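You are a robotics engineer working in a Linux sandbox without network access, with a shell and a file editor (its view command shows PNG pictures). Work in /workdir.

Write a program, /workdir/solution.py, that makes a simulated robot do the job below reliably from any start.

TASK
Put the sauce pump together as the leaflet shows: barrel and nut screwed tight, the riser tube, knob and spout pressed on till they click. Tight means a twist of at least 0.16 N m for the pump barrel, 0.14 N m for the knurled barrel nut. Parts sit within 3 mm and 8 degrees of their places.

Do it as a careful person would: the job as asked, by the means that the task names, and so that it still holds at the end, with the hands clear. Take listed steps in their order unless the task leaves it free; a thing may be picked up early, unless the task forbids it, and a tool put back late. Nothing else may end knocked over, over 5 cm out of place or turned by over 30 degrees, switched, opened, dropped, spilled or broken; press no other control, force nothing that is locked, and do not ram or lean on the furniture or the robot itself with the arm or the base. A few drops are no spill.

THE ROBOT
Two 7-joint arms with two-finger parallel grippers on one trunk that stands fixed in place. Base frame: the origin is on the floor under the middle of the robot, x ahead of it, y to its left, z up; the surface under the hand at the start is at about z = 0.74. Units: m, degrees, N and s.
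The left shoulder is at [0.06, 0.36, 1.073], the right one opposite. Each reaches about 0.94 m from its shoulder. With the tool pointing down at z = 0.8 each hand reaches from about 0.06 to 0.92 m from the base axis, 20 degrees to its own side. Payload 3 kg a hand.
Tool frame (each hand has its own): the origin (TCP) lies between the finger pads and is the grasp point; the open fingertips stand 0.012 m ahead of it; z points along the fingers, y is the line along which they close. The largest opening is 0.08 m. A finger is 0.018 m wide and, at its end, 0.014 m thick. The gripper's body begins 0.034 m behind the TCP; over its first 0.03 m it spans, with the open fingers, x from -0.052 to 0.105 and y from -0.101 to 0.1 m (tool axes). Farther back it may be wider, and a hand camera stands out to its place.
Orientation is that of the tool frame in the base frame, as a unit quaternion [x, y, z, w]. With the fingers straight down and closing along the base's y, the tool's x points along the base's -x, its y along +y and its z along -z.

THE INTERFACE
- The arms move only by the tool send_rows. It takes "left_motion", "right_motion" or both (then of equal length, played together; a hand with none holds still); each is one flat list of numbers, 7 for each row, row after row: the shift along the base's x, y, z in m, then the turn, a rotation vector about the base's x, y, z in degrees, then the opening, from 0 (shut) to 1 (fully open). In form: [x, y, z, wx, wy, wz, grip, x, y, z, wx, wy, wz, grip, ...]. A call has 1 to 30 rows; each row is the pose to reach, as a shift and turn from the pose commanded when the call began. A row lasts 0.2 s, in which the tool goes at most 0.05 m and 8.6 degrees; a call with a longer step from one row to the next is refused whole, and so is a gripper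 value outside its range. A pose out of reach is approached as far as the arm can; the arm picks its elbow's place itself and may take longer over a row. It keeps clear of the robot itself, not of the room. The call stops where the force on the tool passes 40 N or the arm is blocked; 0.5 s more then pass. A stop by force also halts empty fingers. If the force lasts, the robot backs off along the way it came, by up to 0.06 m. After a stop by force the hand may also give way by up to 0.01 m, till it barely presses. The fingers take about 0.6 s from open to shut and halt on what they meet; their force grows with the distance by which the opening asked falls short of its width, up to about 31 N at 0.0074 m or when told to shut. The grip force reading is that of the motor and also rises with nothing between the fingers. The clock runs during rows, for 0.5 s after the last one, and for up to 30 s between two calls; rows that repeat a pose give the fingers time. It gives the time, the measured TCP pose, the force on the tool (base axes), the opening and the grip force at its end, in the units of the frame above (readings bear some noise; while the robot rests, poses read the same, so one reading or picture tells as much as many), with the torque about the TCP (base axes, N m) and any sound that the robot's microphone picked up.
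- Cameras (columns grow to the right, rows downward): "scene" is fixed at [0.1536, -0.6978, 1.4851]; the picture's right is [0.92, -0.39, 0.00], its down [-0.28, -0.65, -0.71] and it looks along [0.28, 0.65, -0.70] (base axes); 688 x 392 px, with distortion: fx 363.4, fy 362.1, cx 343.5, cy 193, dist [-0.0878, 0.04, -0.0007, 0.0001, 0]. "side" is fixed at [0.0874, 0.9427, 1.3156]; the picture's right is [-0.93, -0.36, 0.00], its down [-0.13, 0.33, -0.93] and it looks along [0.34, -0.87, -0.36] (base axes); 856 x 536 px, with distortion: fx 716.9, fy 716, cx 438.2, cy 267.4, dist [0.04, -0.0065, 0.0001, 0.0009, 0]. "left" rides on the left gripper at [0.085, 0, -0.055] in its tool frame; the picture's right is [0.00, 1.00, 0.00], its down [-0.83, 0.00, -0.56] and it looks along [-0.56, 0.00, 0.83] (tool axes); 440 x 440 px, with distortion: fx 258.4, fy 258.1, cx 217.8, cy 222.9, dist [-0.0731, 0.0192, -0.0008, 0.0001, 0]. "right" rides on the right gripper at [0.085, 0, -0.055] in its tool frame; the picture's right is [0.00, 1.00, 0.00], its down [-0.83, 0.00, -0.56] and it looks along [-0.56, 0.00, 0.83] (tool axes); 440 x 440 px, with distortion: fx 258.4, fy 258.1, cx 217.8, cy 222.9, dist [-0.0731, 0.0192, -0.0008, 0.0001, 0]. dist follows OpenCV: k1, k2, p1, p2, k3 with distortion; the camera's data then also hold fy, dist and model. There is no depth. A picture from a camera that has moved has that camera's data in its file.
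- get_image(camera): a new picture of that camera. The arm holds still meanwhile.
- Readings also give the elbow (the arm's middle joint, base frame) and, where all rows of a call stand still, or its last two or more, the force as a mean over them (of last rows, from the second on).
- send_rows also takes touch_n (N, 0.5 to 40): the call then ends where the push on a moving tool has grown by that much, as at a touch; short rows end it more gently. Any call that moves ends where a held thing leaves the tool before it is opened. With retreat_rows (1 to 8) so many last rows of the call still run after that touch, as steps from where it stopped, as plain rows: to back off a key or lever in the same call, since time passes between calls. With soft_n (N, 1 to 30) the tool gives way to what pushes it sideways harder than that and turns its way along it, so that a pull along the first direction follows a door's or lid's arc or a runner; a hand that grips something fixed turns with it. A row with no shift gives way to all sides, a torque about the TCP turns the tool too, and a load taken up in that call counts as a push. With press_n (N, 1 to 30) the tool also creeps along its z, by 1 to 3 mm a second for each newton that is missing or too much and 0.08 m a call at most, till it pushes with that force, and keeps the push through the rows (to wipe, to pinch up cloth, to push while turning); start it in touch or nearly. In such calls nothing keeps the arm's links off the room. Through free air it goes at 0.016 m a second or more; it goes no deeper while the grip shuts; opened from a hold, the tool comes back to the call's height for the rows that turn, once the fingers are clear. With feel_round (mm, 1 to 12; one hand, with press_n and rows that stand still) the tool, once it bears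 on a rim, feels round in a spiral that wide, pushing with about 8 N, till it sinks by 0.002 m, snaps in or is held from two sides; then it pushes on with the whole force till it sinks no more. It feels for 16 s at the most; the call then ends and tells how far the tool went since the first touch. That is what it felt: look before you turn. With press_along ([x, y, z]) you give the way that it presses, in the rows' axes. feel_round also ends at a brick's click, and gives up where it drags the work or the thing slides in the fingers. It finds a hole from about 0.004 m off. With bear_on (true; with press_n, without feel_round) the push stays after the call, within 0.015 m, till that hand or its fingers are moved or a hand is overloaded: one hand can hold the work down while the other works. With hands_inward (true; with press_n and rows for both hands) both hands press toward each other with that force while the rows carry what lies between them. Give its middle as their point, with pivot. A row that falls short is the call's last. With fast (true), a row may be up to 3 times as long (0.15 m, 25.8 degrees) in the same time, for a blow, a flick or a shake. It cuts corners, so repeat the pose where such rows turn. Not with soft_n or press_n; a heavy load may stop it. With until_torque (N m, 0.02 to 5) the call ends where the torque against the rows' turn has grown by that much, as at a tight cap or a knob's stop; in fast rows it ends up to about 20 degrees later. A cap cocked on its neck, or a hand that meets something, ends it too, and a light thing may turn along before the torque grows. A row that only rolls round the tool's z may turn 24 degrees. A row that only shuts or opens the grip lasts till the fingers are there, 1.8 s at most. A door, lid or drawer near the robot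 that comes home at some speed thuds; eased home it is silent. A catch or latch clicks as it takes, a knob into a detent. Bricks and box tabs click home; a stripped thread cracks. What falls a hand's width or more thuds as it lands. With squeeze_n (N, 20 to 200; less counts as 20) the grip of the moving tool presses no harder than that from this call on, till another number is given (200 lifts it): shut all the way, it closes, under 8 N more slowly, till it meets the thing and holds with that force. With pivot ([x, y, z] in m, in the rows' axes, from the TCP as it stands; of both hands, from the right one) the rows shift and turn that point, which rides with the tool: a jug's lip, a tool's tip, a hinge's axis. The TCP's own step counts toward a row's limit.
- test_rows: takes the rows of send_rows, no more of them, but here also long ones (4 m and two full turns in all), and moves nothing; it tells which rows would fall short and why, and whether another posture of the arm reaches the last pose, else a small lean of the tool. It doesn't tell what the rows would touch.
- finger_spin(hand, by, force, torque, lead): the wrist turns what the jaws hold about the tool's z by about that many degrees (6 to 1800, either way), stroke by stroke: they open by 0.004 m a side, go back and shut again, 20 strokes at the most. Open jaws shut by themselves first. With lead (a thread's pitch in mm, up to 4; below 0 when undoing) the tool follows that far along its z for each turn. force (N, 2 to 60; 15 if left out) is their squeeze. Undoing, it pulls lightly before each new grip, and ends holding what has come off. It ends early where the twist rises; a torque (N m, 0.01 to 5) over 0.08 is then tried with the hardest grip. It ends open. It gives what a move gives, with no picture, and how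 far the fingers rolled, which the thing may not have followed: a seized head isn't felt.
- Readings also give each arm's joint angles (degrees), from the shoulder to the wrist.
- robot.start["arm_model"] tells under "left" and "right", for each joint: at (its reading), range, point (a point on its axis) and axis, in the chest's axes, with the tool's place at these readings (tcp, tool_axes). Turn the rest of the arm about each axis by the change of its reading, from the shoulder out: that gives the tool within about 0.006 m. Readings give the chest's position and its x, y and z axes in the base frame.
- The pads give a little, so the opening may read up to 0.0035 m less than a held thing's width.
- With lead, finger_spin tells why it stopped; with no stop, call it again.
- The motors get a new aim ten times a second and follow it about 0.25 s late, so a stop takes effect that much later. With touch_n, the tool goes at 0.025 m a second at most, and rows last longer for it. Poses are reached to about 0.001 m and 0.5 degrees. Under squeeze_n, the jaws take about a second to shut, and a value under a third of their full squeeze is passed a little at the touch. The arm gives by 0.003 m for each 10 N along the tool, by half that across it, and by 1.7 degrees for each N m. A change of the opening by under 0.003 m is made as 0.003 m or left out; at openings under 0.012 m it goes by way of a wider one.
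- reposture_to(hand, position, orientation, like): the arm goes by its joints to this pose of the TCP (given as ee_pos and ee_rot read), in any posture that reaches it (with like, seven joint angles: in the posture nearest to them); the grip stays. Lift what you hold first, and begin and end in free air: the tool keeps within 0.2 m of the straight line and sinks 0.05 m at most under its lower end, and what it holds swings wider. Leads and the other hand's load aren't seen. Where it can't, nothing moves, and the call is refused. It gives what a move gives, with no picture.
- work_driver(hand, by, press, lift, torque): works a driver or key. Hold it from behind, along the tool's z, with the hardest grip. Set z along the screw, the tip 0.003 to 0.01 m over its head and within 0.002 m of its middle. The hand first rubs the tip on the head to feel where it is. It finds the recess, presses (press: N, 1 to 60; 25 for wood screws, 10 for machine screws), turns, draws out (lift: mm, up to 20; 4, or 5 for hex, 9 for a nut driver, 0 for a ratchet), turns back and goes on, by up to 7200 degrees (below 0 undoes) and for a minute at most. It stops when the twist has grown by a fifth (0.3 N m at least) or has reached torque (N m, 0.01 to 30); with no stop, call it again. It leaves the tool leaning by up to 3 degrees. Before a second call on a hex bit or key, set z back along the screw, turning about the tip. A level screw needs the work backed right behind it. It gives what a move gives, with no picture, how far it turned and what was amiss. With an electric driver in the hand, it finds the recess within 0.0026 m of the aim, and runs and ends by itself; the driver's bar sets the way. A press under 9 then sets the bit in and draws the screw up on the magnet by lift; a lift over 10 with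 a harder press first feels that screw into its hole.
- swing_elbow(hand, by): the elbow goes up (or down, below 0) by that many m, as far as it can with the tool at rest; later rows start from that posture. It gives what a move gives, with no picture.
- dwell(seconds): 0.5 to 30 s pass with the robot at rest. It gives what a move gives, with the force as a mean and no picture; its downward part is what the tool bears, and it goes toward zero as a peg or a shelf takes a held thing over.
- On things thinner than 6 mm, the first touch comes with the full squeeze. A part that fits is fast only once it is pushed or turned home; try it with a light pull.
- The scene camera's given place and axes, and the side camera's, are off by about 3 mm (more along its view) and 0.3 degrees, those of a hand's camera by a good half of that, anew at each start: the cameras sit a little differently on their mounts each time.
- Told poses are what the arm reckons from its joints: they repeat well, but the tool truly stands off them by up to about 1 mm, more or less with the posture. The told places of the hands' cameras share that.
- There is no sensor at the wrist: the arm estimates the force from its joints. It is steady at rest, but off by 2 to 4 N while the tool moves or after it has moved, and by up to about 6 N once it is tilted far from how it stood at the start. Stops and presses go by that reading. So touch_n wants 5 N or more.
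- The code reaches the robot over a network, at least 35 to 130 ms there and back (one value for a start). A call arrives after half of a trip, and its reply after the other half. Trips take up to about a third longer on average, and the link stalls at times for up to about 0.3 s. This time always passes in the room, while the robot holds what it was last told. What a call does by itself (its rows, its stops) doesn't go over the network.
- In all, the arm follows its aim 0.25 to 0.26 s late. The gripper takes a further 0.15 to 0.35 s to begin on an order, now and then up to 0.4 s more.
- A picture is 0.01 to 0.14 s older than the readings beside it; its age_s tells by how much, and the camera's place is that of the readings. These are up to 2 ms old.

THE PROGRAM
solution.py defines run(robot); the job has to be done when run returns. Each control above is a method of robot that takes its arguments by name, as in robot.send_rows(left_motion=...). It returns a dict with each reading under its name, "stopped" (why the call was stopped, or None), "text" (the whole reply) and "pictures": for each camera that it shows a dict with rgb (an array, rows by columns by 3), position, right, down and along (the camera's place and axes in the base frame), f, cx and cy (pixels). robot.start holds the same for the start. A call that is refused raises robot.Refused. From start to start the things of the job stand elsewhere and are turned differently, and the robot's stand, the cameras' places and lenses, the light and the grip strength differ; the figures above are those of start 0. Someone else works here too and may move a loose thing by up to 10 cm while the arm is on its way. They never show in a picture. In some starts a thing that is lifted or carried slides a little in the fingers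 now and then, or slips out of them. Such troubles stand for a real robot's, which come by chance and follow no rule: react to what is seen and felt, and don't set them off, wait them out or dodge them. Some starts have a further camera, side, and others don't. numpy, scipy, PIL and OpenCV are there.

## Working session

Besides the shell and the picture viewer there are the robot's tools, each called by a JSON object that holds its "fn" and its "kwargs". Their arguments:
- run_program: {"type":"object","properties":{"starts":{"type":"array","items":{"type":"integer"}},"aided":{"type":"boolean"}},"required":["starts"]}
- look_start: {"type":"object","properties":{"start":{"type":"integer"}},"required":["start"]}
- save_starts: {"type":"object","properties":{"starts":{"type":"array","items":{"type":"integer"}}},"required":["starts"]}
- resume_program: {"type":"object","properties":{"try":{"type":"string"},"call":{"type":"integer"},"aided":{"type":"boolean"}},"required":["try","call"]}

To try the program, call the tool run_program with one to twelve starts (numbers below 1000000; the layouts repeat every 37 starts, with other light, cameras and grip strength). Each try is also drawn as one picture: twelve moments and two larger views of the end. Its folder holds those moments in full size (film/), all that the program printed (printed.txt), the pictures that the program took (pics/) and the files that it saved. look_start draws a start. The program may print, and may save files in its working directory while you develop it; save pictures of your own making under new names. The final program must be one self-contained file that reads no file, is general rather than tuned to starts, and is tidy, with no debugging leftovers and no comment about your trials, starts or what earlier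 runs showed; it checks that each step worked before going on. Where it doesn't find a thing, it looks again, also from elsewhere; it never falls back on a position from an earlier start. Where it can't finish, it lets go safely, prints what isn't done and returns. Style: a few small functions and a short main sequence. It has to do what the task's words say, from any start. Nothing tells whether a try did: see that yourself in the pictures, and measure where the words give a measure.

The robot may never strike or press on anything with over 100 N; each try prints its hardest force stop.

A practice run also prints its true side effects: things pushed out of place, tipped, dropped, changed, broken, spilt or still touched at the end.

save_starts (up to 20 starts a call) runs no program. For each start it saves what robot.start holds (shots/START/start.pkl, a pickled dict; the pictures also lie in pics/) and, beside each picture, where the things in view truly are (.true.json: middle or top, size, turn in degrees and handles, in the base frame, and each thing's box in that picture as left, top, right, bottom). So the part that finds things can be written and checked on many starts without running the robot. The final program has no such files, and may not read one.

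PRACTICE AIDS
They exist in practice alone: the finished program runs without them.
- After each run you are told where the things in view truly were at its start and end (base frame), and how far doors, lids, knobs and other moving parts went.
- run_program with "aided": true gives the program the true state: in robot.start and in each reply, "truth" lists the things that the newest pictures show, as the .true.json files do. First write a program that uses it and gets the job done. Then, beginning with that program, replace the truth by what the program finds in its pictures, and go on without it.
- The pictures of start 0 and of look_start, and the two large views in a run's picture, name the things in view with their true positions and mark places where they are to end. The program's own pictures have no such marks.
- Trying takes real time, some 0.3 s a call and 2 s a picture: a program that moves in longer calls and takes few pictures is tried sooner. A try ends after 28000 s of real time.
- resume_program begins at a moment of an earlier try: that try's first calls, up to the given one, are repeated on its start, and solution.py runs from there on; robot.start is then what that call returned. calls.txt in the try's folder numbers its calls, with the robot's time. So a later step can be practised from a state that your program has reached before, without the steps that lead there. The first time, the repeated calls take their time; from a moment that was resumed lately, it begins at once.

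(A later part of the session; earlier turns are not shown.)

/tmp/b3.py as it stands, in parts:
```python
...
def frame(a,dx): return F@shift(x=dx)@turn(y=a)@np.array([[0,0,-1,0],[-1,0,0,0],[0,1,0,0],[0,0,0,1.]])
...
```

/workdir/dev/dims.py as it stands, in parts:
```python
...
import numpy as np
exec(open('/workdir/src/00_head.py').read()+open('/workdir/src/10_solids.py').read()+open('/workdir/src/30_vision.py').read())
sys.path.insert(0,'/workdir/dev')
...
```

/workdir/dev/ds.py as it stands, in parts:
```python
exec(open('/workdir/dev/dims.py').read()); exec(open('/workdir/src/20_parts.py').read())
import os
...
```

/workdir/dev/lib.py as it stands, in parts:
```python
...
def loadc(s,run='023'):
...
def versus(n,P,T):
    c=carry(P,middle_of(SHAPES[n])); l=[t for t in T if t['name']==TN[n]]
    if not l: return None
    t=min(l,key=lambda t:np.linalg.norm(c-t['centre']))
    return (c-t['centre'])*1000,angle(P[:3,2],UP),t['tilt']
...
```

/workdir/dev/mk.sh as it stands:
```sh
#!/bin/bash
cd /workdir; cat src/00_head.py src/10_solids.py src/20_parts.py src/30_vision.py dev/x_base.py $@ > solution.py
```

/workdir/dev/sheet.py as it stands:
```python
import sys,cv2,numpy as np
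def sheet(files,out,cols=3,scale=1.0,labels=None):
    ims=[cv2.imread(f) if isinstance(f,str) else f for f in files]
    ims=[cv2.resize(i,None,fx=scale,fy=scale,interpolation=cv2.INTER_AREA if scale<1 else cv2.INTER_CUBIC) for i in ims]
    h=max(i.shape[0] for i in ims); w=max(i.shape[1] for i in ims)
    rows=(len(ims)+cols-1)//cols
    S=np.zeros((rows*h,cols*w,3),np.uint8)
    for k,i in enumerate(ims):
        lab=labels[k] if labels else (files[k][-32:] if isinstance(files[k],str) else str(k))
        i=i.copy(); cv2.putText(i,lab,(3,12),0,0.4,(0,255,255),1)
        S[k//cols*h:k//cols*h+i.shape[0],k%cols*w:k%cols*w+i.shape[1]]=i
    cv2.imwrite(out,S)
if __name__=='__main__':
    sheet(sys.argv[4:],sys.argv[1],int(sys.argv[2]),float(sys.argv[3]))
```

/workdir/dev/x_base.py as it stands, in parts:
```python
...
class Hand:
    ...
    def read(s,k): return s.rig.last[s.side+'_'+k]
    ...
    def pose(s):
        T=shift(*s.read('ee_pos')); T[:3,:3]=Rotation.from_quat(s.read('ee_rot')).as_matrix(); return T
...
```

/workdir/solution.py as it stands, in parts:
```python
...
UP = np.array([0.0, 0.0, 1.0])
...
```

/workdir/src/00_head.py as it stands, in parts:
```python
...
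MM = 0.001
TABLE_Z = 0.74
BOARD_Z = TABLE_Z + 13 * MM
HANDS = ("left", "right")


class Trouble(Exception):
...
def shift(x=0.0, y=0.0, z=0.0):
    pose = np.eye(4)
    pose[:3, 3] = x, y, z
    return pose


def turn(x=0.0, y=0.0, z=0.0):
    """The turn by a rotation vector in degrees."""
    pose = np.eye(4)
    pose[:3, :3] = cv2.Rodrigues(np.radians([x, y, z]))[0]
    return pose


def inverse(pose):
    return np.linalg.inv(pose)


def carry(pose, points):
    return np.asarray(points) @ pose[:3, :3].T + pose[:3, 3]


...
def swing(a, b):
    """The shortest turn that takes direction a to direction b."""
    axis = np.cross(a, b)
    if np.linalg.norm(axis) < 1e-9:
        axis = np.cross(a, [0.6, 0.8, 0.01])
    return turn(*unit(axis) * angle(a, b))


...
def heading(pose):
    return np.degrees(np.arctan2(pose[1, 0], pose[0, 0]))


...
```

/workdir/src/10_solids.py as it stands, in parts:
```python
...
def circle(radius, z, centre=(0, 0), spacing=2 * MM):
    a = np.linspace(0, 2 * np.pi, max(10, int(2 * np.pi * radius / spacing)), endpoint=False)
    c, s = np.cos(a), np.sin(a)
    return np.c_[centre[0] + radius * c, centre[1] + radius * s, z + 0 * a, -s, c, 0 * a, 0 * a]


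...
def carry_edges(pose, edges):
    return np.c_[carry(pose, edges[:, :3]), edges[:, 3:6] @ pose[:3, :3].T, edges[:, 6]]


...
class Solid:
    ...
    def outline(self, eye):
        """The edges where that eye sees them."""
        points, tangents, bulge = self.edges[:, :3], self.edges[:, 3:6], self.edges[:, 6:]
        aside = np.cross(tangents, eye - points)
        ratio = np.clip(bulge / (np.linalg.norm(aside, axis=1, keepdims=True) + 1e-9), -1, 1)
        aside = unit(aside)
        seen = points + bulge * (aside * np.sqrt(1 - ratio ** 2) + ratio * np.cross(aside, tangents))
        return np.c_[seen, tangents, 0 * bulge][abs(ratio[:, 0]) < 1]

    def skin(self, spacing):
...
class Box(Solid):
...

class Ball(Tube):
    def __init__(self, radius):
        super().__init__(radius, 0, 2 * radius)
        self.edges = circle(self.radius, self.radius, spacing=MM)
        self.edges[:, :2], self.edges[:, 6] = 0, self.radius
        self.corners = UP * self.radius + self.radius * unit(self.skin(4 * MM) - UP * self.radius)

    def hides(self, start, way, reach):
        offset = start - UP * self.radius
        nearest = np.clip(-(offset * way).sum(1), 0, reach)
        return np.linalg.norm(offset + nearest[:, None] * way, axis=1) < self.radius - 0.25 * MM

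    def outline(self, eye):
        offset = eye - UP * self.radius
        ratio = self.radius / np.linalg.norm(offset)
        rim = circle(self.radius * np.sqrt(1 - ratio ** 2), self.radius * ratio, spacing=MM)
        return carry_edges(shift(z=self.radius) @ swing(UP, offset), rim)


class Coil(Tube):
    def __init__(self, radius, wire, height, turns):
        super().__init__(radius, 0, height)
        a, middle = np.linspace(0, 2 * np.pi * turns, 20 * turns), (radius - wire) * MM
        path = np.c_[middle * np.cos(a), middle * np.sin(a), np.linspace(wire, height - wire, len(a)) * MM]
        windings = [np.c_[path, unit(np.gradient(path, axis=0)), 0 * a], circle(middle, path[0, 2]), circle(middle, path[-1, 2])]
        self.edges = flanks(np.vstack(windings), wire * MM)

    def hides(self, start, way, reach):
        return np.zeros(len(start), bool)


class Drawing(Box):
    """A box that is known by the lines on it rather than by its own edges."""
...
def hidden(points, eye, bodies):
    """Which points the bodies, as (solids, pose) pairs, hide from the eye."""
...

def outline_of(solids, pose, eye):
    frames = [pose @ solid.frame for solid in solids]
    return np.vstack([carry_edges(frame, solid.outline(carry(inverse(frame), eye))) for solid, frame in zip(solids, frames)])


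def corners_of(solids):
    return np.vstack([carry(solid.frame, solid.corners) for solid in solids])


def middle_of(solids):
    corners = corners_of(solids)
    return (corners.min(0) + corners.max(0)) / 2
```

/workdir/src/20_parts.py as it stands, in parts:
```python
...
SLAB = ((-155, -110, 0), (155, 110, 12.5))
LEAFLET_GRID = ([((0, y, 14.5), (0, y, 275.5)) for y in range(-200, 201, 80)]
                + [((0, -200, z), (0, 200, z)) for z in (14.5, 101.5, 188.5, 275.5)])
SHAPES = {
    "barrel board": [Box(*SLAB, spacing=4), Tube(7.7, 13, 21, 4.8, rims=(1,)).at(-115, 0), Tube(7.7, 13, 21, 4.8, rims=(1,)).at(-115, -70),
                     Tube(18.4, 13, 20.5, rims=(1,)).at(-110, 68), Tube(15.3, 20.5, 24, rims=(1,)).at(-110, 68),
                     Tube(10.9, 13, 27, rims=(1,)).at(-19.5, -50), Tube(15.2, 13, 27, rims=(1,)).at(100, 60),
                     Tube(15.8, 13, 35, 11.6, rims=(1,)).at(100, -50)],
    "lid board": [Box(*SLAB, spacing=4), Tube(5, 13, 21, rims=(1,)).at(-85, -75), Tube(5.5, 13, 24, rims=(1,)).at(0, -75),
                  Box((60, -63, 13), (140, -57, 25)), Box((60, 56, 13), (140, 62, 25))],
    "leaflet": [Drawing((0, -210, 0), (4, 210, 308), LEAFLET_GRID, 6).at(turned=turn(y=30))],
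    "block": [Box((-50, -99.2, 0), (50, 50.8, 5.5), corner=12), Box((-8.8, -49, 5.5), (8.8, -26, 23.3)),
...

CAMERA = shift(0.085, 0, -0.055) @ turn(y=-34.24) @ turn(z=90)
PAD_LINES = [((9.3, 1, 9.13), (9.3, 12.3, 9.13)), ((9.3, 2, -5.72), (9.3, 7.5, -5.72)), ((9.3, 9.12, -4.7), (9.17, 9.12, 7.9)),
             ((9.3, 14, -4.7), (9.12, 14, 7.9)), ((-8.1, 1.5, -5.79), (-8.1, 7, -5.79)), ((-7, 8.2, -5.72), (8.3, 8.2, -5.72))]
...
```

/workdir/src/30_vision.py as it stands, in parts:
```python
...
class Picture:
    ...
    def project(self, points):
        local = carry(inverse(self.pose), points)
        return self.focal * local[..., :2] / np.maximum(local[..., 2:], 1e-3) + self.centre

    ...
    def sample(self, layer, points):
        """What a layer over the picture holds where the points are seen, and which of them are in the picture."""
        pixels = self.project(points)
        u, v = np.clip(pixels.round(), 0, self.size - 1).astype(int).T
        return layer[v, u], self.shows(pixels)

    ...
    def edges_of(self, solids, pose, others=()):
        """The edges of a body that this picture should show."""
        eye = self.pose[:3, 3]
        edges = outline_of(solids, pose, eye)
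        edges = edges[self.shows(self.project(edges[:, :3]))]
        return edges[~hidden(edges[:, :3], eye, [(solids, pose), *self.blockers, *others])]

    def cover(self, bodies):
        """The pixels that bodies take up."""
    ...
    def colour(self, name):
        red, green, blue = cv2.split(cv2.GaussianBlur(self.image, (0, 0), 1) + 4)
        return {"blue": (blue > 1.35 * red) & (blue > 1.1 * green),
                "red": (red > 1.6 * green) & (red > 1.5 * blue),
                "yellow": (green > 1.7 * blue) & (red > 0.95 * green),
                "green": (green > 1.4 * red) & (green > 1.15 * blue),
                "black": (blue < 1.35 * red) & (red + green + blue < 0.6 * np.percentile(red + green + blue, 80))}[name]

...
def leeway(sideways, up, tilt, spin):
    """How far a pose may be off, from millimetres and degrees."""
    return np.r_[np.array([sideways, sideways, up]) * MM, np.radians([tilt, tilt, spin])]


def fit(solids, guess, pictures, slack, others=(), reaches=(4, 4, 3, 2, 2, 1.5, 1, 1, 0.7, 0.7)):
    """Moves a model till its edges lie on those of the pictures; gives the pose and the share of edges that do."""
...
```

```bash
cd /workdir && cat > /tmp/b7.py <<'E'
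exec(open('/workdir/dev/lib.py').read())
ims=[]
for s in (38,45,57,39,42):
    ps,T=loadc(s)
    for n,r in (('large valve ball',0.011),('small valve ball',0.008)):
      t=T[n]
      for k in ('L0','L1','L2','L3','spring1'):
        p=ps[k]; c=np.array(t['centre']); uv=p.project(c)
        M=np.array([[6,0,90-6*uv[0]],[0,6,90-6*uv[1]]]); im=cv2.warpAffine(p.image[...,::-1].astype(np.uint8),M,(180,180),flags=cv2.INTER_CUBIC)
        e=outline_of([Ball(r*1000)],shift(*c-UP*r),p.pose[:3,3])
        for q in (p.project(e[::4,:3])-uv)*6+90: cv2.circle(im,tuple(q.round().astype(int)),1,(0,255,0),-1)
        ims.append(im)
sheet(ims,'/tmp/a.png',10,1)
E
python3 /tmp/b7.py
```

```text
(no output)
```

View /tmp/a.png

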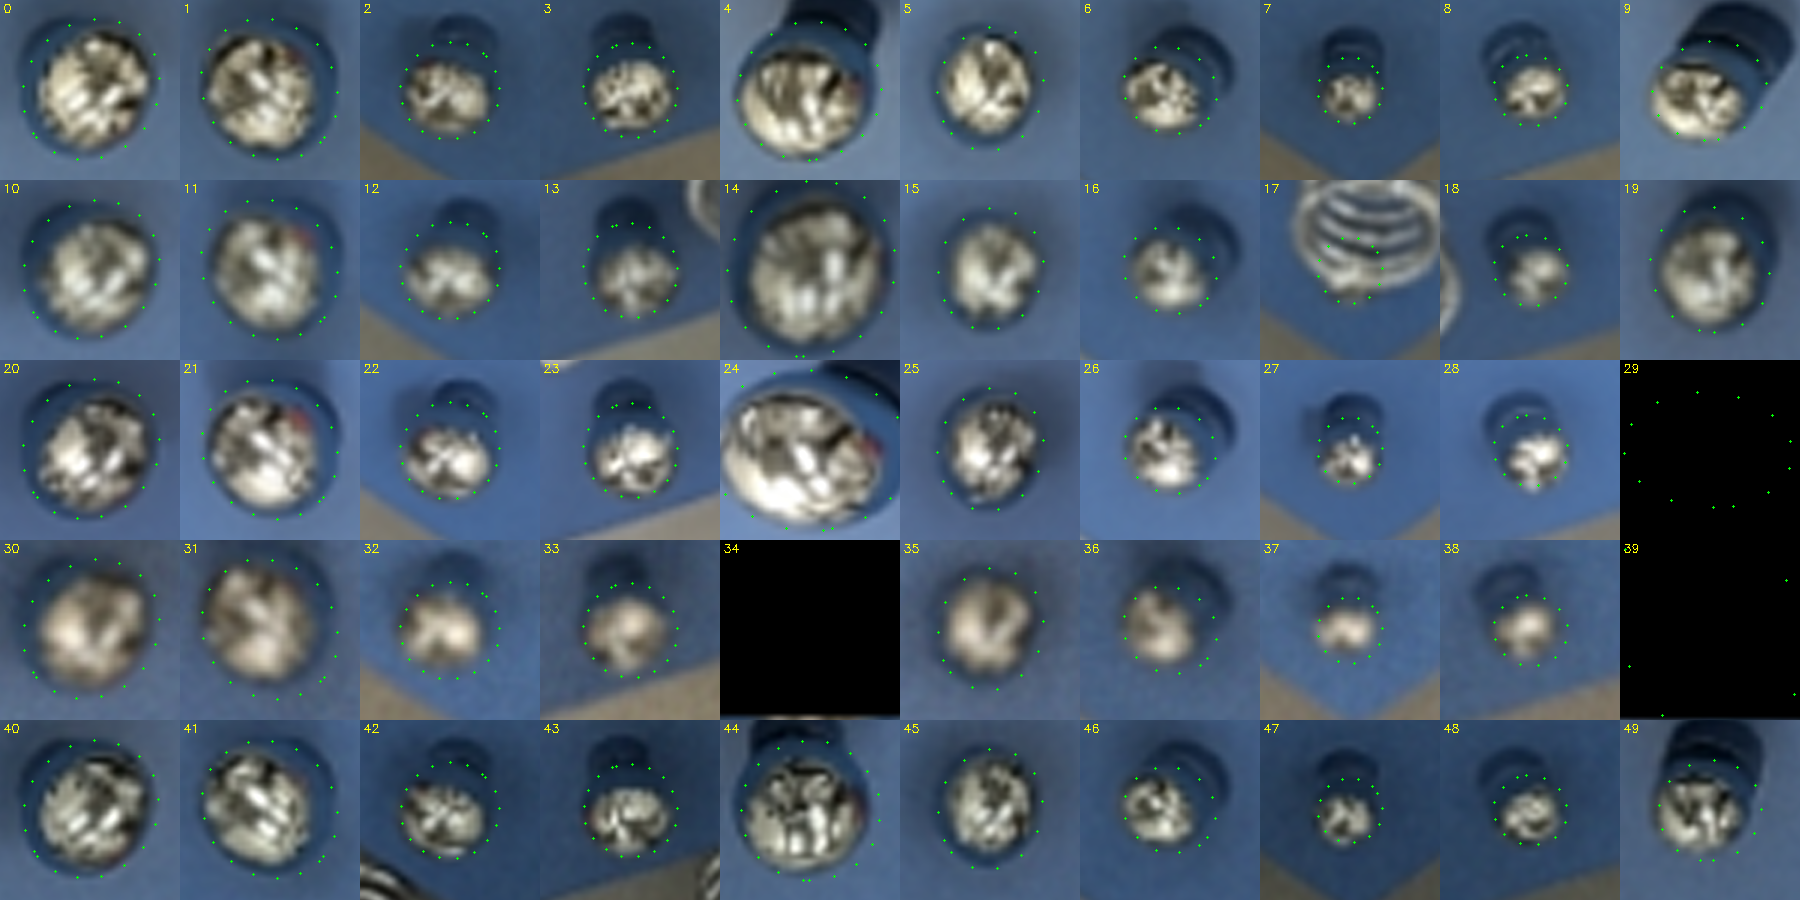

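```bash
cd /workdir && python3 - <<'E'
s=open('src/10_solids.py').read()
a=s.index('class Ball(Tube):'); b=s.index('class Coil(Tube):')
s=s[:a]+'''class Ball(Tube):
    """A mirror ball. Its rim mirrors the ground; what shows is the mirrored room, like a smaller ball a little higher up."""

    def __init__(self, radius):
        super().__init__(radius, 0, 2 * radius)
        self.edges = circle(self.radius, 1.3 * self.radius)
        self.edges[:, :2], self.edges[:, 6] = 0, 0.77 * self.radius

    def hides(self, start, way, reach):
        return np.zeros(len(start), bool)

    def distance(self, points):
        return np.linalg.norm(points - UP * self.radius, axis=1) - self.radius

    def outline(self, eye):
        centre = self.edges[0, :3]
        return carry_edges(shift(*centre) @ swing(UP, eye - centre), circle(self.edges[0, 6], 0, spacing=MM))


'''+s[b:]
open('src/10_solids.py','w').write(s)
E
cat > src/35_search.py <<'E'


# ---------------------------------------------------------------- searching

class Clues:
    """The edges of a picture that no known body accounts for, as a map of their nearness for each direction."""
    DIRECTIONS, UNSEEN = 12, 0.08

    def __init__(self, picture, parts, fixtures, colour=None):
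        self.picture, self.fixtures, self.nearness = picture, fixtures, {}
        self.unseen = grow(picture.cover(picture.blockers + parts), 2)
        self.unseen[[0, -1]] = self.unseen[:, [0, -1]] = True
        drawn = np.zeros_like(self.unseen)
        for solids, pose in fixtures:
            u, v = picture.project(picture.edges_of(solids, pose)[:, :3]).round().astype(int).T
            drawn[v, u] = True
        wanted = ~self.unseen & (grow(picture.colour(colour), 3) if colour else ~grow(drawn, 2))
        u, v = np.clip(picture.points.round(), 0, picture.size - 1).astype(int).T
        keep = wanted[v, u] & (picture.strengths > 0.6)
        direction = np.arctan2(picture.normals[:, 1], picture.normals[:, 0]) / np.pi * self.DIRECTIONS
        self.gaps = np.empty((self.DIRECTIONS, *wanted.shape), np.float32)
        for index in range(self.DIRECTIONS):
            alike = keep & (abs((direction - index + self.DIRECTIONS / 2) % self.DIRECTIONS - self.DIRECTIONS / 2) < 1.1)
            blank = np.ones(wanted.shape, np.uint8)
            blank[v[alike], u[alike]] = 0
            self.gaps[index] = cv2.distanceTransform(blank, cv2.DIST_L2, 3)

    def vote(self, places, radius):
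        """For each place: whether an edge shows within the radius of it, and whether it is in view at all."""
        eye = self.picture.pose[:3, 3]
        gap, shown = self.picture.sample(np.where(self.unseen, -1, self.gaps.min(0)), places)
        shown &= (gap >= 0) & ~hidden(places, eye, [(solids[:1], pose) for solids, pose in self.fixtures])
        return shown & (gap < 4 + radius * self.picture.focal / np.linalg.norm(places - eye, axis=1)), shown

    def rate(self, edges, poses, reach):
        """For each pose, how much nearer its edges lie to like ones of the picture than chance would have it."""
        if reach not in self.nearness:
            near = np.exp(-np.minimum(self.gaps / reach, 9) ** 2 / 2)
            self.nearness[reach] = np.where(self.unseen, np.float32(self.UNSEEN), near - 0.8 * cv2.blur(near.mean(0), (9, 9)))
        picture, edges = self.picture, edges.astype(np.float32)
        local = (inverse(picture.pose) @ poses).astype(np.float32)
        x, y, z = (local[:, i, :3] @ edges[:, :3].T + local[:, i, 3:] for i in range(3))
        tx, ty, tz = (local[:, i, :3] @ edges[:, 3:6].T for i in range(3))
        z = np.maximum(z, np.float32(0.01))
        normal = np.arctan2(x * tz - tx * z, ty * z - y * tz)
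        scale = np.float32(picture.focal) / z
        u, v = (np.clip(scale * (a + edges[:, 6] * b) + np.float32(c + 0.5), 0, int(n - 1)).astype(np.int32)
                for a, b, c, n in zip((x, y), (np.cos(normal), np.sin(normal)), picture.centre, picture.size))
        direction = (normal * np.float32(self.DIRECTIONS / np.pi) + np.float32(self.DIRECTIONS + 0.5)).astype(np.int32) % self.DIRECTIONS
        return self.nearness[reach][direction, v, u].mean(1)


def grow(mask, pixels):
    return cv2.dilate(mask.astype(np.uint8), cv2.getStructuringElement(cv2.MORPH_ELLIPSE, (2 * pixels + 1,) * 2)) > 0


def grid_round(centre, span, step):
    steps = np.arange(-span, span, step)
    return np.stack(np.meshgrid(centre[0] + steps, centre[1] + steps, TABLE_Z), -1).reshape(-1, 3)


def poses_at(places, turns):
    """Poses from places and rotation vectors in radians."""
    poses = np.tile(np.eye(4), (len(places), 1, 1))
    poses[:, :3, :3], poses[:, :3, 3] = Rotation.from_rotvec(turns).as_matrix(), places
    return poses


def resting_poses(solids, rolls, clues, centre, count=90000):
    """Random poses in which a thing may rest round the centre, at places where the pictures show something."""
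    corners, middle, grid = corners_of(solids), middle_of(solids), grid_round(centre, 0.33, 4 * MM)
    poses, places_by_height, count = [np.zeros((0, 4, 4))], {}, count // len(rolls) // len(LEVELS)
    for roll, level in itertools.product(rolls, LEVELS):
        resting = turn(x=roll) @ shift(*-middle)
        height = level * MM - carry(resting, corners)[:, 2].min()
        key = round(height / (6 * MM))
        if key not in places_by_height:
            votes, views = sum(np.array(clue.vote(grid + UP * height, np.ptp(corners, axis=0).min() / 2), int) for clue in clues)
            places_by_height[key] = grid[(votes >= 2) & (votes > 0.7 * views)]
        if len(places_by_height[key]):
            places = RANDOM.choice(places_by_height[key], count) + UP * height
            poses.append(poses_at(places, np.outer(RANDOM.uniform(0, 2 * np.pi, count), UP)) @ resting)
    return np.concatenate(poses)


def best_of(poses, scores, middle, count):
    """The best poses, with only a twentieth of them at any one place."""
    order = np.argsort(-scores)[:50 * count]
    cells = np.round((poses[order, :2, :3] @ middle + poses[order, :2, 3]) / (15 * MM)).astype(int)
    taken, chosen = collections.Counter(), []
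    for index, cell in zip(order, map(tuple, cells)):
        taken[cell] += 1
        if taken[cell] <= max(1, count // 20):
            chosen.append(index)
    return poses[chosen[:count]]


def breed(solids, poses, clues, slack):
    """The likeliest few poses of a thing: the given ones are rated, and the better ones varied again and again."""
    middle, edges = middle_of(solids), np.vstack([carry_edges(solid.frame, solid.edges) for solid in solids])
    for reach, points, keep, spread in ((4, 24, 2000, 1), (3, 40, 800, 0.8), (3, 60, 400, 0.7), (2, 90, 200, 0.5), (1.5, 120, 100, 0.3), (1.5, 150, 5, 0)):
        some = edges[np.linspace(0, len(edges) - 1, points).astype(int)]
        poses = best_of(poses, sum(clue.rate(some, poses, reach) for clue in clues), middle, keep)
        if spread and len(poses):
            children = np.repeat(poses @ shift(*middle), 9, 0)
            steps = RANDOM.normal(0, spread * slack, (len(children), 6))
            changes = poses_at(steps[:, :3], steps[:, 3:])
            children[:, :3, :3], children[:, :3, 3] = changes[:, :3, :3] @ children[:, :3, :3], children[:, :3, 3] + steps[:, :3]
            poses = np.concatenate([poses, children @ shift(*-middle)])
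    return poses


def best_fit(solids, guesses, pictures, slack, others=(), reaches=(2, 2, 1.5, 1, 1, 0.7)):
    fits = [fit(solids, guess, pictures, slack, others, reaches) for guess in guesses]
    return max(fits, key=lambda found: found[1], default=(None, 0))


def blue_slabs(pictures):
    """Poses of the blue boards, from left to right."""
    grid = grid_round((0.6, 0), 0.7, 4 * MM) + UP * SLAB[1][2] * MM
    votes = sum(np.logical_and(*picture.sample(picture.colour("blue") & ~grow(picture.cover(picture.blockers), 2), grid)) * 1 for picture in pictures)
    side = round(np.sqrt(len(grid)))
    count, labels, stats, _ = cv2.connectedComponentsWithStats(cv2.morphologyEx((votes > 0).astype(np.uint8).reshape(side, side), cv2.MORPH_OPEN, np.ones((3, 3))))
    slabs = []
    for label in 1 + np.argsort(-stats[1:, cv2.CC_STAT_AREA])[:2]:
        (x, y), (length, width), spin = cv2.minAreaRect(grid[labels.ravel() == label, :2].astype(np.float32))
        if min(length, width) > 0.15:
            slabs.append(shift(x, y, TABLE_Z) @ turn(z=(spin + (90 if length > width else 180)) % 180 - 90))
    return sorted(slabs, key=lambda pose: -pose[1, 3])
E
python3 - <<'E'
s=open('/workdir/src/00_head.py').read()
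s=s.replace('BOARD_Z = TABLE_Z + 13 * MM\n','').replace('HANDS = ("left", "right")\n','HANDS = ("left", "right")\nRANDOM = np.random.default_rng(0)\n')
open('/workdir/src/00_head.py','w').write(s)
s=open('/workdir/src/20_parts.py').read()
s=s.replace('''
CAMERA =''','''LEVELS = (0, 13, 22)
COLOURS = {"seal": "red", "knob": "black", "yellow collar": "yellow", "green collar": "green"}
ROLLS = collections.defaultdict(lambda: (0, 0, 45, 80, 90, 100, 180), {
    "block": (0,), "large ball": (0,), "small ball": (0,), "lid": (0, 0, 15, -15, 180), "spout": range(0, 360, 30)})

CAMERA =''')
open('/workdir/src/20_parts.py','w').write(s)
E
cat > /tmp/s1.py <<'E'
exec(open('/workdir/dev/lib.py').read())
def slack_of(n):
    k=np.degrees(3*MM/(np.linalg.norm(np.ptp(corners_of(SHAPES[n]),axis=0))/2))
    return leeway(3,0.3 if n in('block','leaflet') else 3,0.01 if n in ('block','leaflet','large ball','small ball') else k,k)
for s in map(int,sys.argv[1:]):
    ps,T=loadc(s); K={}; B={}
    for b,P,h in zip(('barrel board','lid board'),blue_slabs([ps['Lw'],ps['Rw']]),'LR'):
        P1,a=fit(SHAPES[b],P,[ps[h+k] for k in 'w0123'],leeway(10,0.3,0.01,3),reaches=(8,6,4,3,2,1.5,1,1,0.7)); t=T[b]
        B[b]=(SHAPES[b],P1); print(s,b,((P[:2,3]-t['centre'][:2])*1000).round(1),((P1[:2,3]-t['centre'][:2])*1000).round(1),round(heading(P1)-t['yaw']-90,1),round(a,2))
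    t0=time.time(); pics=[ps[k] for k in ('Lw','Rw','L0','R0','L1','R1')]; clues=[Clues(p,[],list(B.values())) for p in pics]
    mid=(B['barrel board'][1][:3,3]+B['lid board'][1][:3,3])/2
    g=RANDOM.choice(grid_round(mid+[0.25,0,0],0.25,0.004),100000); P0=poses_at(g,np.outer(RANDOM.uniform(-0.5,0.5,len(g)),UP))
    P,a=best_fit(SHAPES['leaflet'],breed(SHAPES['leaflet'],P0,clues,slack_of('leaflet')),pics,slack_of('leaflet'))
    t=T['sauce pump leaflet']; Q=shift(*t['centre'][:2],0.74)@turn(z=t['yaw']+90)@shift(x=-0.0995)
    print(s,'leaflet',((P-Q)[:3,3]*1000).round(1),round(heading(P)-heading(Q),1),round(a,2),round(time.time()-t0,1)); B['leaflet']=(SHAPES['leaflet'],P)
    for h,b,names in (('L','barrel board',('block','seal','barrel','riser','plunger','spring','large ball','small ball')),('R','lid board',('yellow collar','green collar','knob','lid','nut','spout'))):
        pics=[ps[h+k] for k in 'w0123']
        for n in names:
            t0=time.time(); known=list(K.values())
            clues=[Clues(p,known,list(B.values()),COLOURS.get(n)) for p in pics]; t1=time.time()
            c=breed(SHAPES[n],resting_poses(SHAPES[n],ROLLS[n],clues,B[b][1][:3,3]),clues,slack_of(n)); t2=time.time()
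            r=sorted((fit(SHAPES[n],P,pics,slack_of(n),known,reaches=(2,2,1.5,1,1,0.7)) for P in c),key=lambda r:-r[1])
            if not r: print(s,n,'NONE'); continue
            K[n]=(SHAPES[n],r[0][0]); e,ti,tt=versus(n,r[0][0],T.values())
            print(s,f'{n:14s}',e.round(1),round(ti),tt,[(round(float(a),2),int(np.linalg.norm(versus(n,P,T.values())[0]))) for P,a in r],f'{time.time()-t0:.1f}','BAD' if np.linalg.norm(e)>4 else '')
E
export OMP_NUM_THREADS=1 OPENBLAS_NUM_THREADS=1; python3 /tmp/s1.py 38 40 45 47 54 57 > /tmp/o1 & python3 /tmp/s1.py 59 65 39 41 42 43 > /tmp/o2; wait; cat /tmp/o1 /tmp/o2 | grep -E "BAD|NONE|board|leaflet|riser|spout|spring|ball"
```

```text
38 barrel board [-1. -3.] [ 0.4 -0.3] 0.0 0.56
38 lid board [-1. -3.] [ 0.4 -0.7] 0.2 0.37
38 leaflet [ 0.4 -3.6  0.4] 0.5 0.59 1.9
38 riser          [ 0.3 -0.6  0.5] 0 0 [(0.54, 0), (0.54, 0), (0.35, 104), (0.32, 72), (0.3, 69)] 2.4 
38 spring         [-1.8  0.3 -4.7] 90 90 [(0.38, 5), (0.33, 9), (0.32, 3), (0.31, 10), (0.17, 112)] 2.0 BAD
38 large ball     [1.2 0.2 0.9] 0 0 [(0.52, 1), (0.52, 1), (0.39, 326), (0.37, 325), (0.28, 111)] 1.6 
38 small ball     [-1.  -1.3 -1. ] 0 0 [(0.56, 1), (0.56, 1), (0.43, 318), (0.42, 319), (0.2, 188)] 1.6 
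38 spout          [256.1 208.3  -0.6] 138 73 [(0.4, 330), (0.38, 2), (0.37, 306), (0.34, 309), (0.31, 309)] 1.8 BAD
40 barrel board [-3. -7.] [ 0.4 -0.3] -0.0 0.62
40 lid board [-7.  3.] [-1.5 -0.3] 0.1 0.29
40 leaflet [ 0.3 -2.6 -1.1] 0.0 0.54 1.5
40 riser          [ 0.9 -1.2 -3.8] 84 86 [(0.29, 4), (0.28, 131), (0.26, 8), (0.25, 134), (0.22, 127)] 2.4 BAD
40 spring         [ 0.4 -0.4  0.6] 0 0 [(0.4, 0), (0.36, 4), (0.34, 4), (0.31, 7), (0.26, 15)] 2.0 
40 large ball     [-1.4 -0.1 -1.6] 0 0 [(0.52, 2), (0.51, 0), (0.44, 71), (0.39, 351), (0.38, 352)] 1.5 
40 small ball     [-0.  -0.5 -0.1] 0 0 [(0.57, 0), (0.44, 330), (0.44, 330), (0.36, 338), (0.35, 335)] 1.5 
40 lid            [ -0.8  -0.8 -15.1] 178 0 [(0.56, 15), (0.5, 9), (0.42, 12), (0.42, 5), (0.42, 9)] 2.2 BAD
40 spout          [-2.7  4.9  4.9] 3 174 [(0.39, 7), (0.36, 277), (0.34, 263), (0.33, 290), (0.32, 289)] 1.6 BAD
45 barrel board [ 3. -5.] [-0.   0.1] -0.0 0.58
45 lid board [-1.  5.] [-0.6  0.5] 0.0 0.36
45 leaflet [ 1.6 -1.   0.8] -0.3 0.57 1.4
45 riser          [-259.4   -4.5   61.2] 174 86 [(0.28, 266), (0.25, 269), (0.22, 267), (0.22, 269), (0.2, 128)] 2.6 BAD
45 spring         [272.9   8.4 -22.5] 49 0 [(0.22, 273), (0.2, 266), (0.2, 269), (0.19, 271), (0.19, 270)] 2.0 BAD
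45 large ball     [0.9 1.7 0.9] 0 0 [(0.41, 2), (0.41, 2), (0.33, 368), (0.24, 217), (0.22, 20)] 1.6 
45 small ball     [ 339.  -138.    -5.9] 0 0 [(0.43, 366), (0.43, 365), (0.42, 360), (0.4, 51), (0.37, 334)] 1.6 BAD
45 knob           [264.2 -42.7   4.7] 6 34 [(0.35, 267), (0.34, 6), (0.3, 270), (0.3, 9), (0.27, 329)] 2.0 BAD
45 spout          [245.2 280.    4. ] 137 90 [(0.48, 372), (0.46, 369), (0.44, 367), (0.38, 5), (0.36, 6)] 1.9 BAD
47 barrel board [-5. -7.] [-0.7  0. ] -0.3 0.48
47 lid board [-6.  2.] [-0.6  0.2] 0.2 0.29
47 leaflet [-11.4   1.8  -0.6] 0.3 0.44 1.7
47 riser          [-0.1 -1.8 -3.5] 76 76 [(0.38, 3), (0.34, 6), (0.21, 369), (0.21, 98), (0.2, 306)] 2.0 
47 spring         [ 389.7 -313.    17.7] 40 90 [(0.3, 500), (0.3, 2), (0.29, 1), (0.25, 19), (0.23, 419)] 1.7 BAD
47 large ball     [-2.   0.5 -2.6] 0 0 [(0.53, 3), (0.53, 3), (0.37, 339), (0.35, 343), (0.32, 106)] 1.3 
47 small ball     [338.6  14.6  -8.6] 0 0 [(0.38, 339), (0.36, 67), (0.35, 334), (0.31, 111), (0.3, 79)] 1.1 BAD
47 lid            [ 2.  -0.1 -5.5] 2 0 [(0.53, 5), (0.52, 3), (0.52, 6), (0.46, 9), (0.32, 20)] 2.1 BAD
47 spout          [-9. -1. -3.] 91 91 [(0.31, 9), (0.31, 3), (0.31, 4), (0.3, 9), (0.22, 8)] 1.9 BAD
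54 barrel board [-2.7 -4. ] [ 0.7 -0.2] 0.3 0.54
54 lid board [-2.6  4.6] [1.6 0.5] -0.5 0.36
54 leaflet [ 1.9 -2.5  0.6] 0.3 0.58 1.4
54 riser          [ 1.2 -0.4  0.4] 0 0 [(0.5, 1), (0.5, 1), (0.29, 82), (0.28, 83), (0.24, 93)] 2.1 
54 spring         [ 1.2 -0.3  2.6] 0 0 [(0.36, 2), (0.36, 4), (0.3, 5), (0.3, 5), (0.23, 16)] 1.9 
54 large ball     [1.3 1.7 0.5] 0 0 [(0.43, 2), (0.4, 3), (0.37, 360), (0.34, 354), (0.3, 23)] 1.4 
54 small ball     [ 323.8 -269.7   -4.5] 0 0 [(0.44, 421), (0.42, 427), (0.37, 334), (0.36, 428), (0.28, 328)] 1.4 BAD
54 spout          [-0.9 -2.   4.4] 169 174 [(0.42, 4), (0.35, 240), (0.35, 7), (0.34, 241), (0.33, 234)] 1.7 BAD
57 barrel board [ 3. -5.] [-0.3 -0.6] -0.2 0.61
57 lid board [-3.  3.] [ 0.3 -0.5] -0.2 0.39
57 leaflet [ 1.5 -3.2  0.5] 0.4 0.65 1.2
57 riser          [-318.7  258.5    0.5] 82 86 [(0.28, 410), (0.28, 415), (0.25, 405), (0.24, 371), (0.23, 371)] 1.8 BAD
57 spring         [ 323.3 -261.5    4.7] 40 90 [(0.25, 415), (0.25, 405), (0.24, 411), (0.24, 381), (0.21, 370)] 1.6 BAD
57 large ball     [-1.7 -0.1 -0.3] 0 0 [(0.51, 1), (0.48, 2), (0.36, 341), (0.32, 22), (0.27, 217)] 1.2 
57 small ball     [0.3 1.1 3.1] 0 0 [(0.48, 3), (0.41, 340), (0.4, 338), (0.28, 315), (0.27, 316)] 1.2 
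57 spout          [ 1.  -0.2 -1. ] 89 91 [(0.45, 1), (0.44, 2), (0.41, 368), (0.41, 371), (0.4, 371)] 1.8 Traceback (most recent call last):
  File "/tmp/s1.py", line 11, in <module>
    mid=(B['barrel board'][1][:3,3]+B['lid board'][1][:3,3])/2
         ~^^^^^^^^^^^^^^^^
KeyError: 'barrel board'
```

```bash
cd /workdir && cat > /tmp/b8.py <<'E'
exec(open('/workdir/dev/lib.py').read())
ims=[]
for s,n,ks in ((40,'riser tube',('L1','L3','tube0','tube1')),(47,'riser tube',('L1','L3','tube0','tube1')),(57,'riser tube',('L0','L2','tube0','tube1')),(47,'sauce spout',('R1','R2','spout0','spout1')),(38,'sauce spout',('R1','R2','spout0','spout1'))):
    ps,T=loadc(s); t=T[n]; print(t)
    for k in ks:
        p=ps[k]; c=np.array(t['centre']); uv=p.project(c); z=np.linalg.norm(c-p.pose[:3,3])/258*440/0.16
        M=np.array([[z,0,220-z*uv[0]],[0,z,180-z*uv[1]]]); im=cv2.warpAffine(p.image[...,::-1].astype(np.uint8),M,(440,360),flags=cv2.INTER_CUBIC)
        for q,w in zip((p.points-uv)*z+(220,180),p.strengths): cv2.circle(im,tuple(q.round().astype(int)),0,(0,255,0) if w>0.6 else (0,0,255),-1)
        ims.append(im)
sheet(ims,'/tmp/a.png',4,1)
E
python3 /tmp/b8.py
```

```text
{'name': 'riser tube', 'centre': [0.716, 0.181, 0.768], 'size': [0.032, 0.032, 0.137], 'yaw': -138.0, 'tilt': 86, 'foot_top_z': [0.748, 0.789]}
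{'name': 'riser tube', 'centre': [0.755, 0.124, 0.767], 'size': [0.032, 0.032, 0.137], 'yaw': 43.0, 'tilt': 76, 'foot_top_z': [0.735, 0.799]}
{'name': 'riser tube', 'centre': [0.848, 0.149, 0.755], 'size': [0.032, 0.032, 0.137], 'yaw': 179.0, 'tilt': 86, 'foot_top_z': [0.731, 0.779]}
{'name': 'sauce spout', 'centre': [0.542, -0.427, 0.749], 'size': [0.024, 0.104, 0.037], 'yaw': 164.0, 'tilt': 91, 'foot_top_z': [0.733, 0.765]}
{'name': 'sauce spout', 'centre': [0.497, -0.472, 0.759], 'size': [0.024, 0.104, 0.037], 'yaw': -137.0, 'tilt': 73, 'foot_top_z': [0.739, 0.779]}
```

View /tmp/a.png

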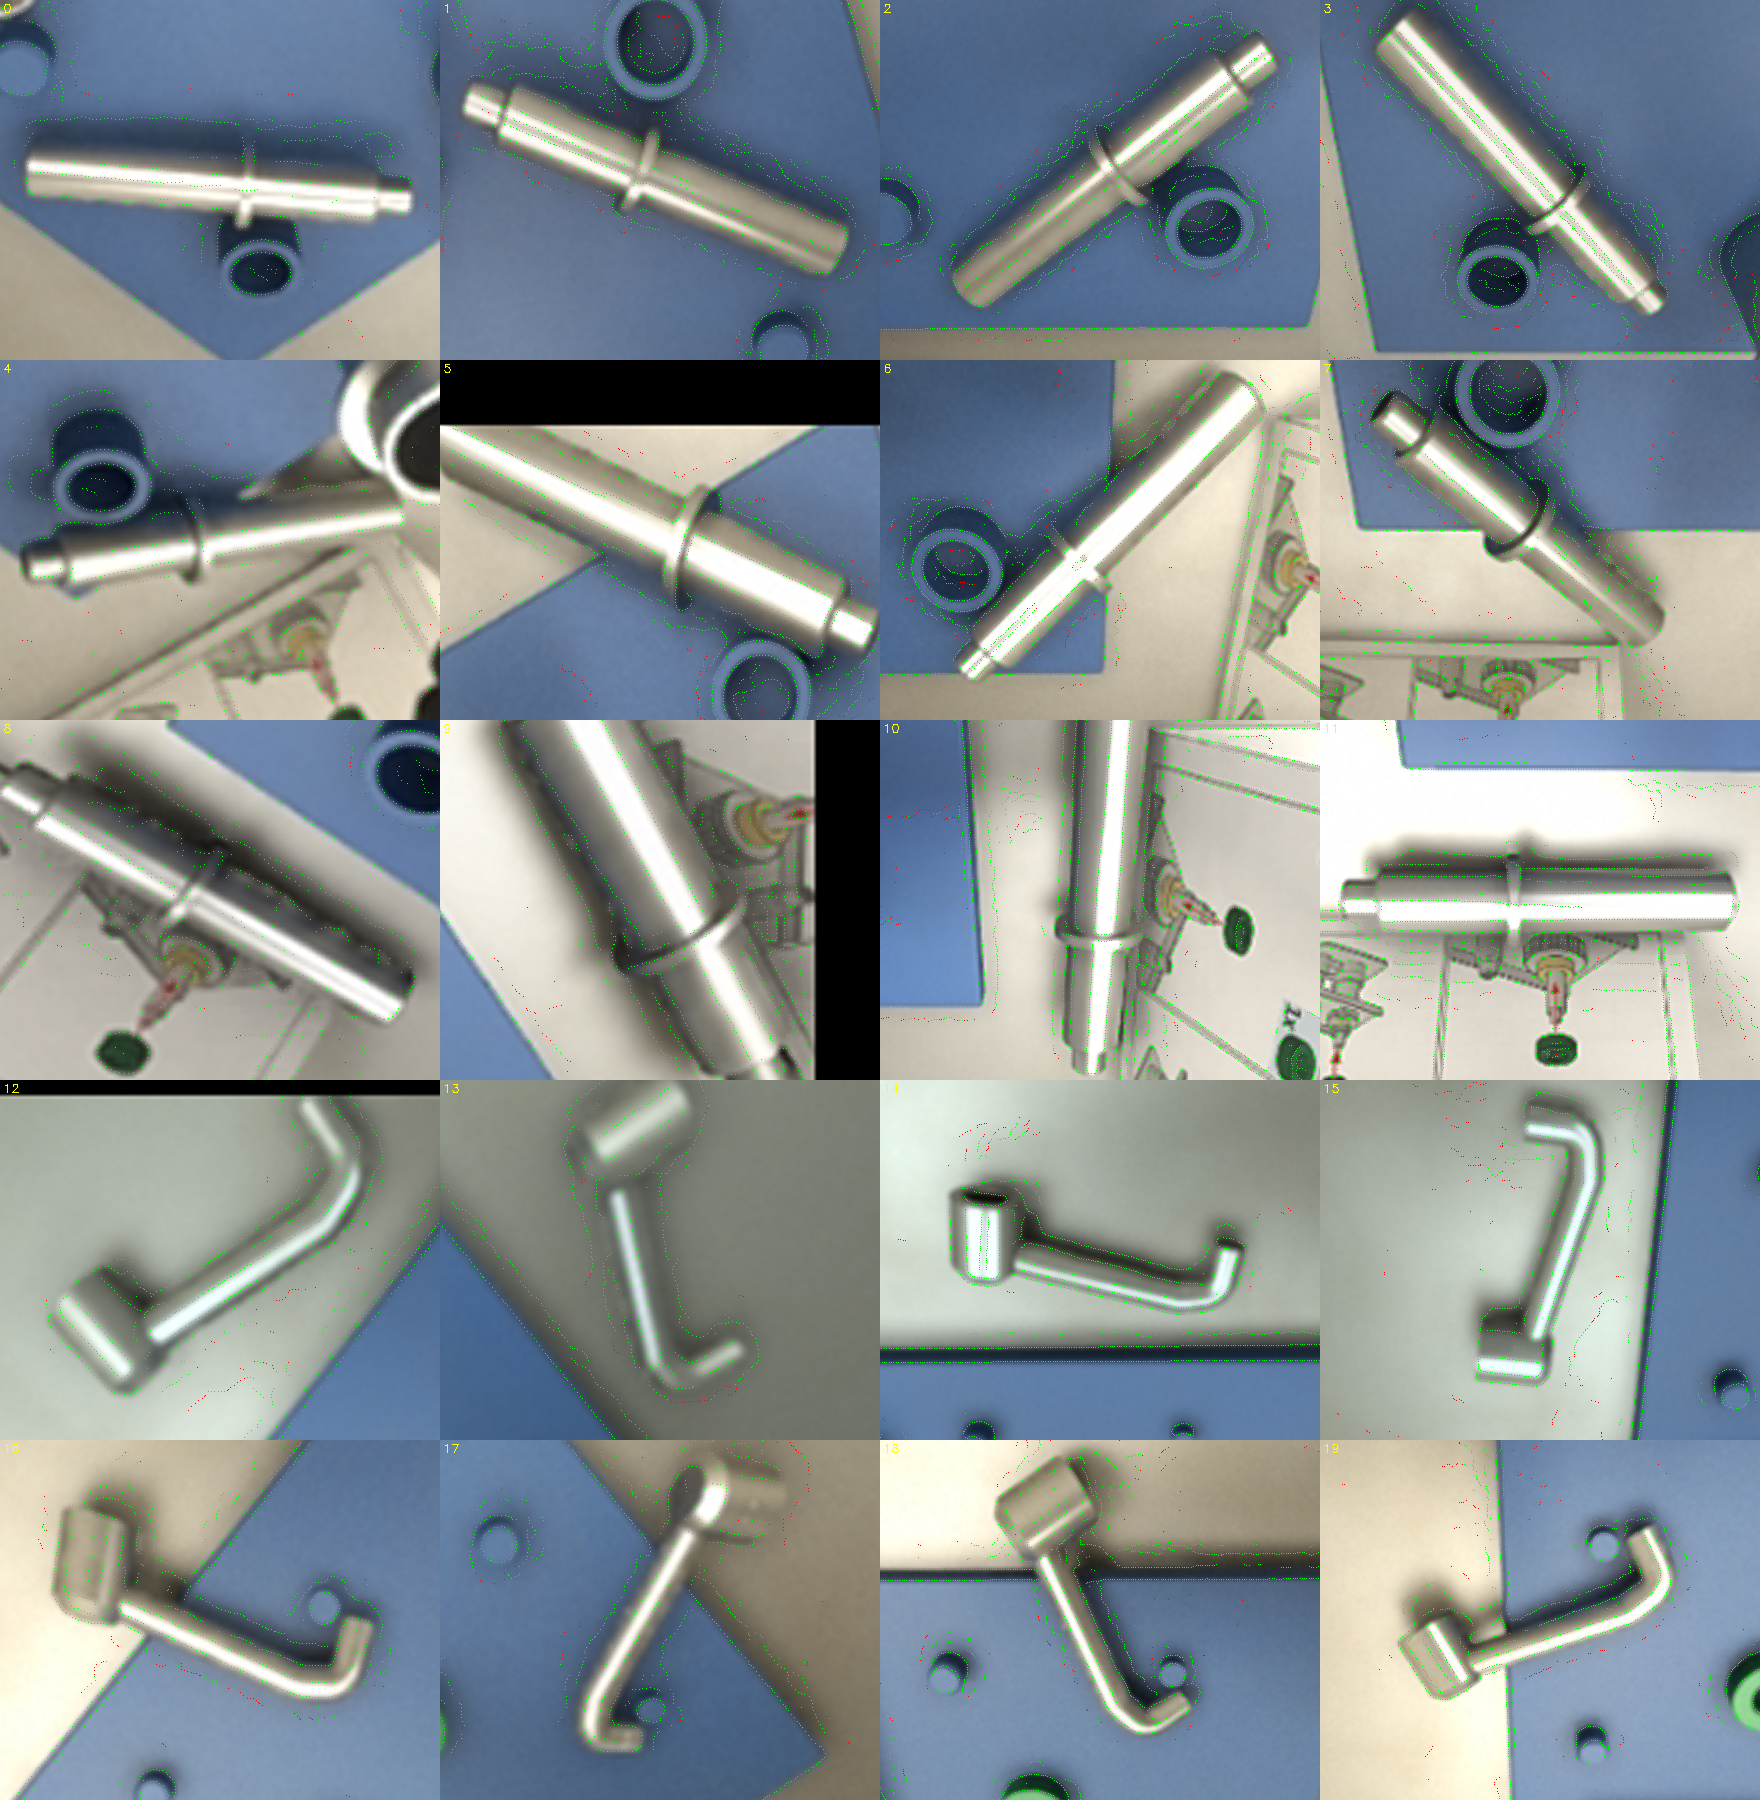

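```bash
cd /workdir && python3 - <<'E'
s=open('src/10_solids.py').read()
s=s.replace('''    def outline(self, eye):
        """The edges where that eye sees them."""''','''    def outline(self, eye, up):
        """The edges where that eye sees them, but for flanks that face the ground and merge with it."""''')
s=s.replace('''        seen = points + bulge * (aside * np.sqrt(1 - ratio ** 2) + ratio * np.cross(aside, tangents))
        return np.c_[seen, tangents, 0 * bulge][abs(ratio[:, 0]) < 1]
''','''        out = bulge * (aside * np.sqrt(1 - ratio ** 2) + ratio * np.cross(aside, tangents))
        return np.c_[points + out, tangents, 0 * bulge][(abs(ratio[:, 0]) < 1) & (out @ up > -0.15 * abs(bulge[:, 0]) - 0.9 * MM)]
''')
s=s.replace('''    def outline(self, eye):
        centre''','''    def outline(self, eye, up):
        centre''')
s=s.replace("solid.outline(carry(inverse(frame), eye))","solid.outline(carry(inverse(frame), eye), frame[2, :3])")
s=s.replace('''def outline_of(''','''def gaps(points, bodies):
    """How far each point is from the nearest of the bodies."""
    nearest = np.ones(len(points))
    for solids, pose in bodies:
        for solid in solids:
            local = carry(inverse(pose @ solid.frame), points)
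            near = ((local > solid.low - 0.03) & (local < solid.high + 0.03)).all(1)
            if near.any():
                nearest[near] = np.minimum(nearest[near], solid.distance(local[near]))
    return np.minimum(nearest, 0.03)


def outline_of(''')
open('src/10_solids.py','w').write(s)
s=open('src/20_parts.py').read()
s=s.replace('''Drawing((0, -210, 0), (4, 210, 308), LEAFLET_GRID, 6)''','''Drawing((0, -210, 0), (60, 210, 308), LEAFLET_GRID, 6)''')
s=s.replace('''SHAPES = {
''','''SHAPES = {
    "table": [Box((-1000, -1000, -100), (1000, 1000, 0), drawn=False)],
''')
open('src/20_parts.py','w').write(s)
s=open('src/35_search.py').read()
a=s.index('def best_of'); b=s.index('def best_fit')
s=s[:a]+'''def best_of(poses, scores, middle, count):
    """The best poses, with only a few of them alike."""
    order = np.argsort(-scores)[:50 * count]
    cells = np.c_[(poses[order, :2, :3] @ middle + poses[order, :2, 3]) / (20 * MM), 0.7 * poses[order, :3, 2]].round().astype(int)
    taken, chosen = collections.Counter(), []
    for index, cell in zip(order, map(tuple, cells)):
        taken[cell] += 1
        if taken[cell] <= max(1, count // 25):
            chosen.append(index)
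    return poses[chosen[:count]]


def unrest(edges, poses, supports):
    """For each pose, how far it floats above its supports or sinks into them."""
    points = (poses[:, :3, :3] @ edges[:, :3].T + poses[:, :3, 3:]).transpose(0, 2, 1)
    return abs((gaps(points.reshape(-1, 3), supports).reshape(points.shape[:2]) - abs(edges[:, 6])).min(1))


def breed(solids, poses, clues, slack, supports=()):
    """The likeliest few poses of a thing: the given ones are rated, and the better ones varied again and again."""
    middle, edges = middle_of(solids), np.vstack([carry_edges(solid.frame, solid.edges) for solid in solids])
    for reach, points, keep, spread in ((4, 24, 2000, 1), (3, 40, 800, 0.8), (3, 60, 400, 0.7), (2, 90, 200, 0.5), (1.5, 120, 100, 0.3), (1.5, 150, 6, 0)):
        some = edges[np.linspace(0, len(edges) - 1, points).astype(int)]
        scores = sum(clue.rate(some, poses, reach) for clue in clues) / len(clues)
        if supports and len(poses):
            better = np.argsort(-scores)[:max(4 * keep, 1000)]
            poses, scores = poses[better], scores[better] - 0.03 * np.maximum(unrest(some, poses[better], supports) / MM - reach, 0)
        poses = best_of(poses, scores, middle, keep)
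        if spread and len(poses):
            children = np.repeat(poses @ shift(*middle), 9, 0)
            steps = RANDOM.normal(0, spread * slack, (len(children), 6))
            changes = poses_at(steps[:, :3], steps[:, 3:])
            children[:, :3, :3], children[:, :3, 3] = changes[:, :3, :3] @ children[:, :3, :3], children[:, :3, 3] + steps[:, :3]
            poses = np.concatenate([poses, children @ shift(*-middle)])
    return poses


'''+s[b:]
open('src/35_search.py','w').write(s)
E
cat > /tmp/b9.py <<'E'
exec(open('/workdir/dev/lib.py').read())
ims=[]
for s in (59,65,39,47):
    ps,T=loadc(s)
    for k in ('Lw','Rw'):
        p=ps[k]; im=p.image[...,::-1].astype(np.uint8).copy(); ims.append(im.copy()); m=p.colour('blue'); im[m]=(255,0,255)
        for c,v in (('red',(0,0,255)),('yellow',(0,255,255)),('green',(0,255,0)),('black',(255,255,0))): im[p.colour(c)]=v
        ims.append(im)
sheet(ims,'/tmp/a.png',4,1)
E
python3 /tmp/b9.py
```

```text
(no output)
```

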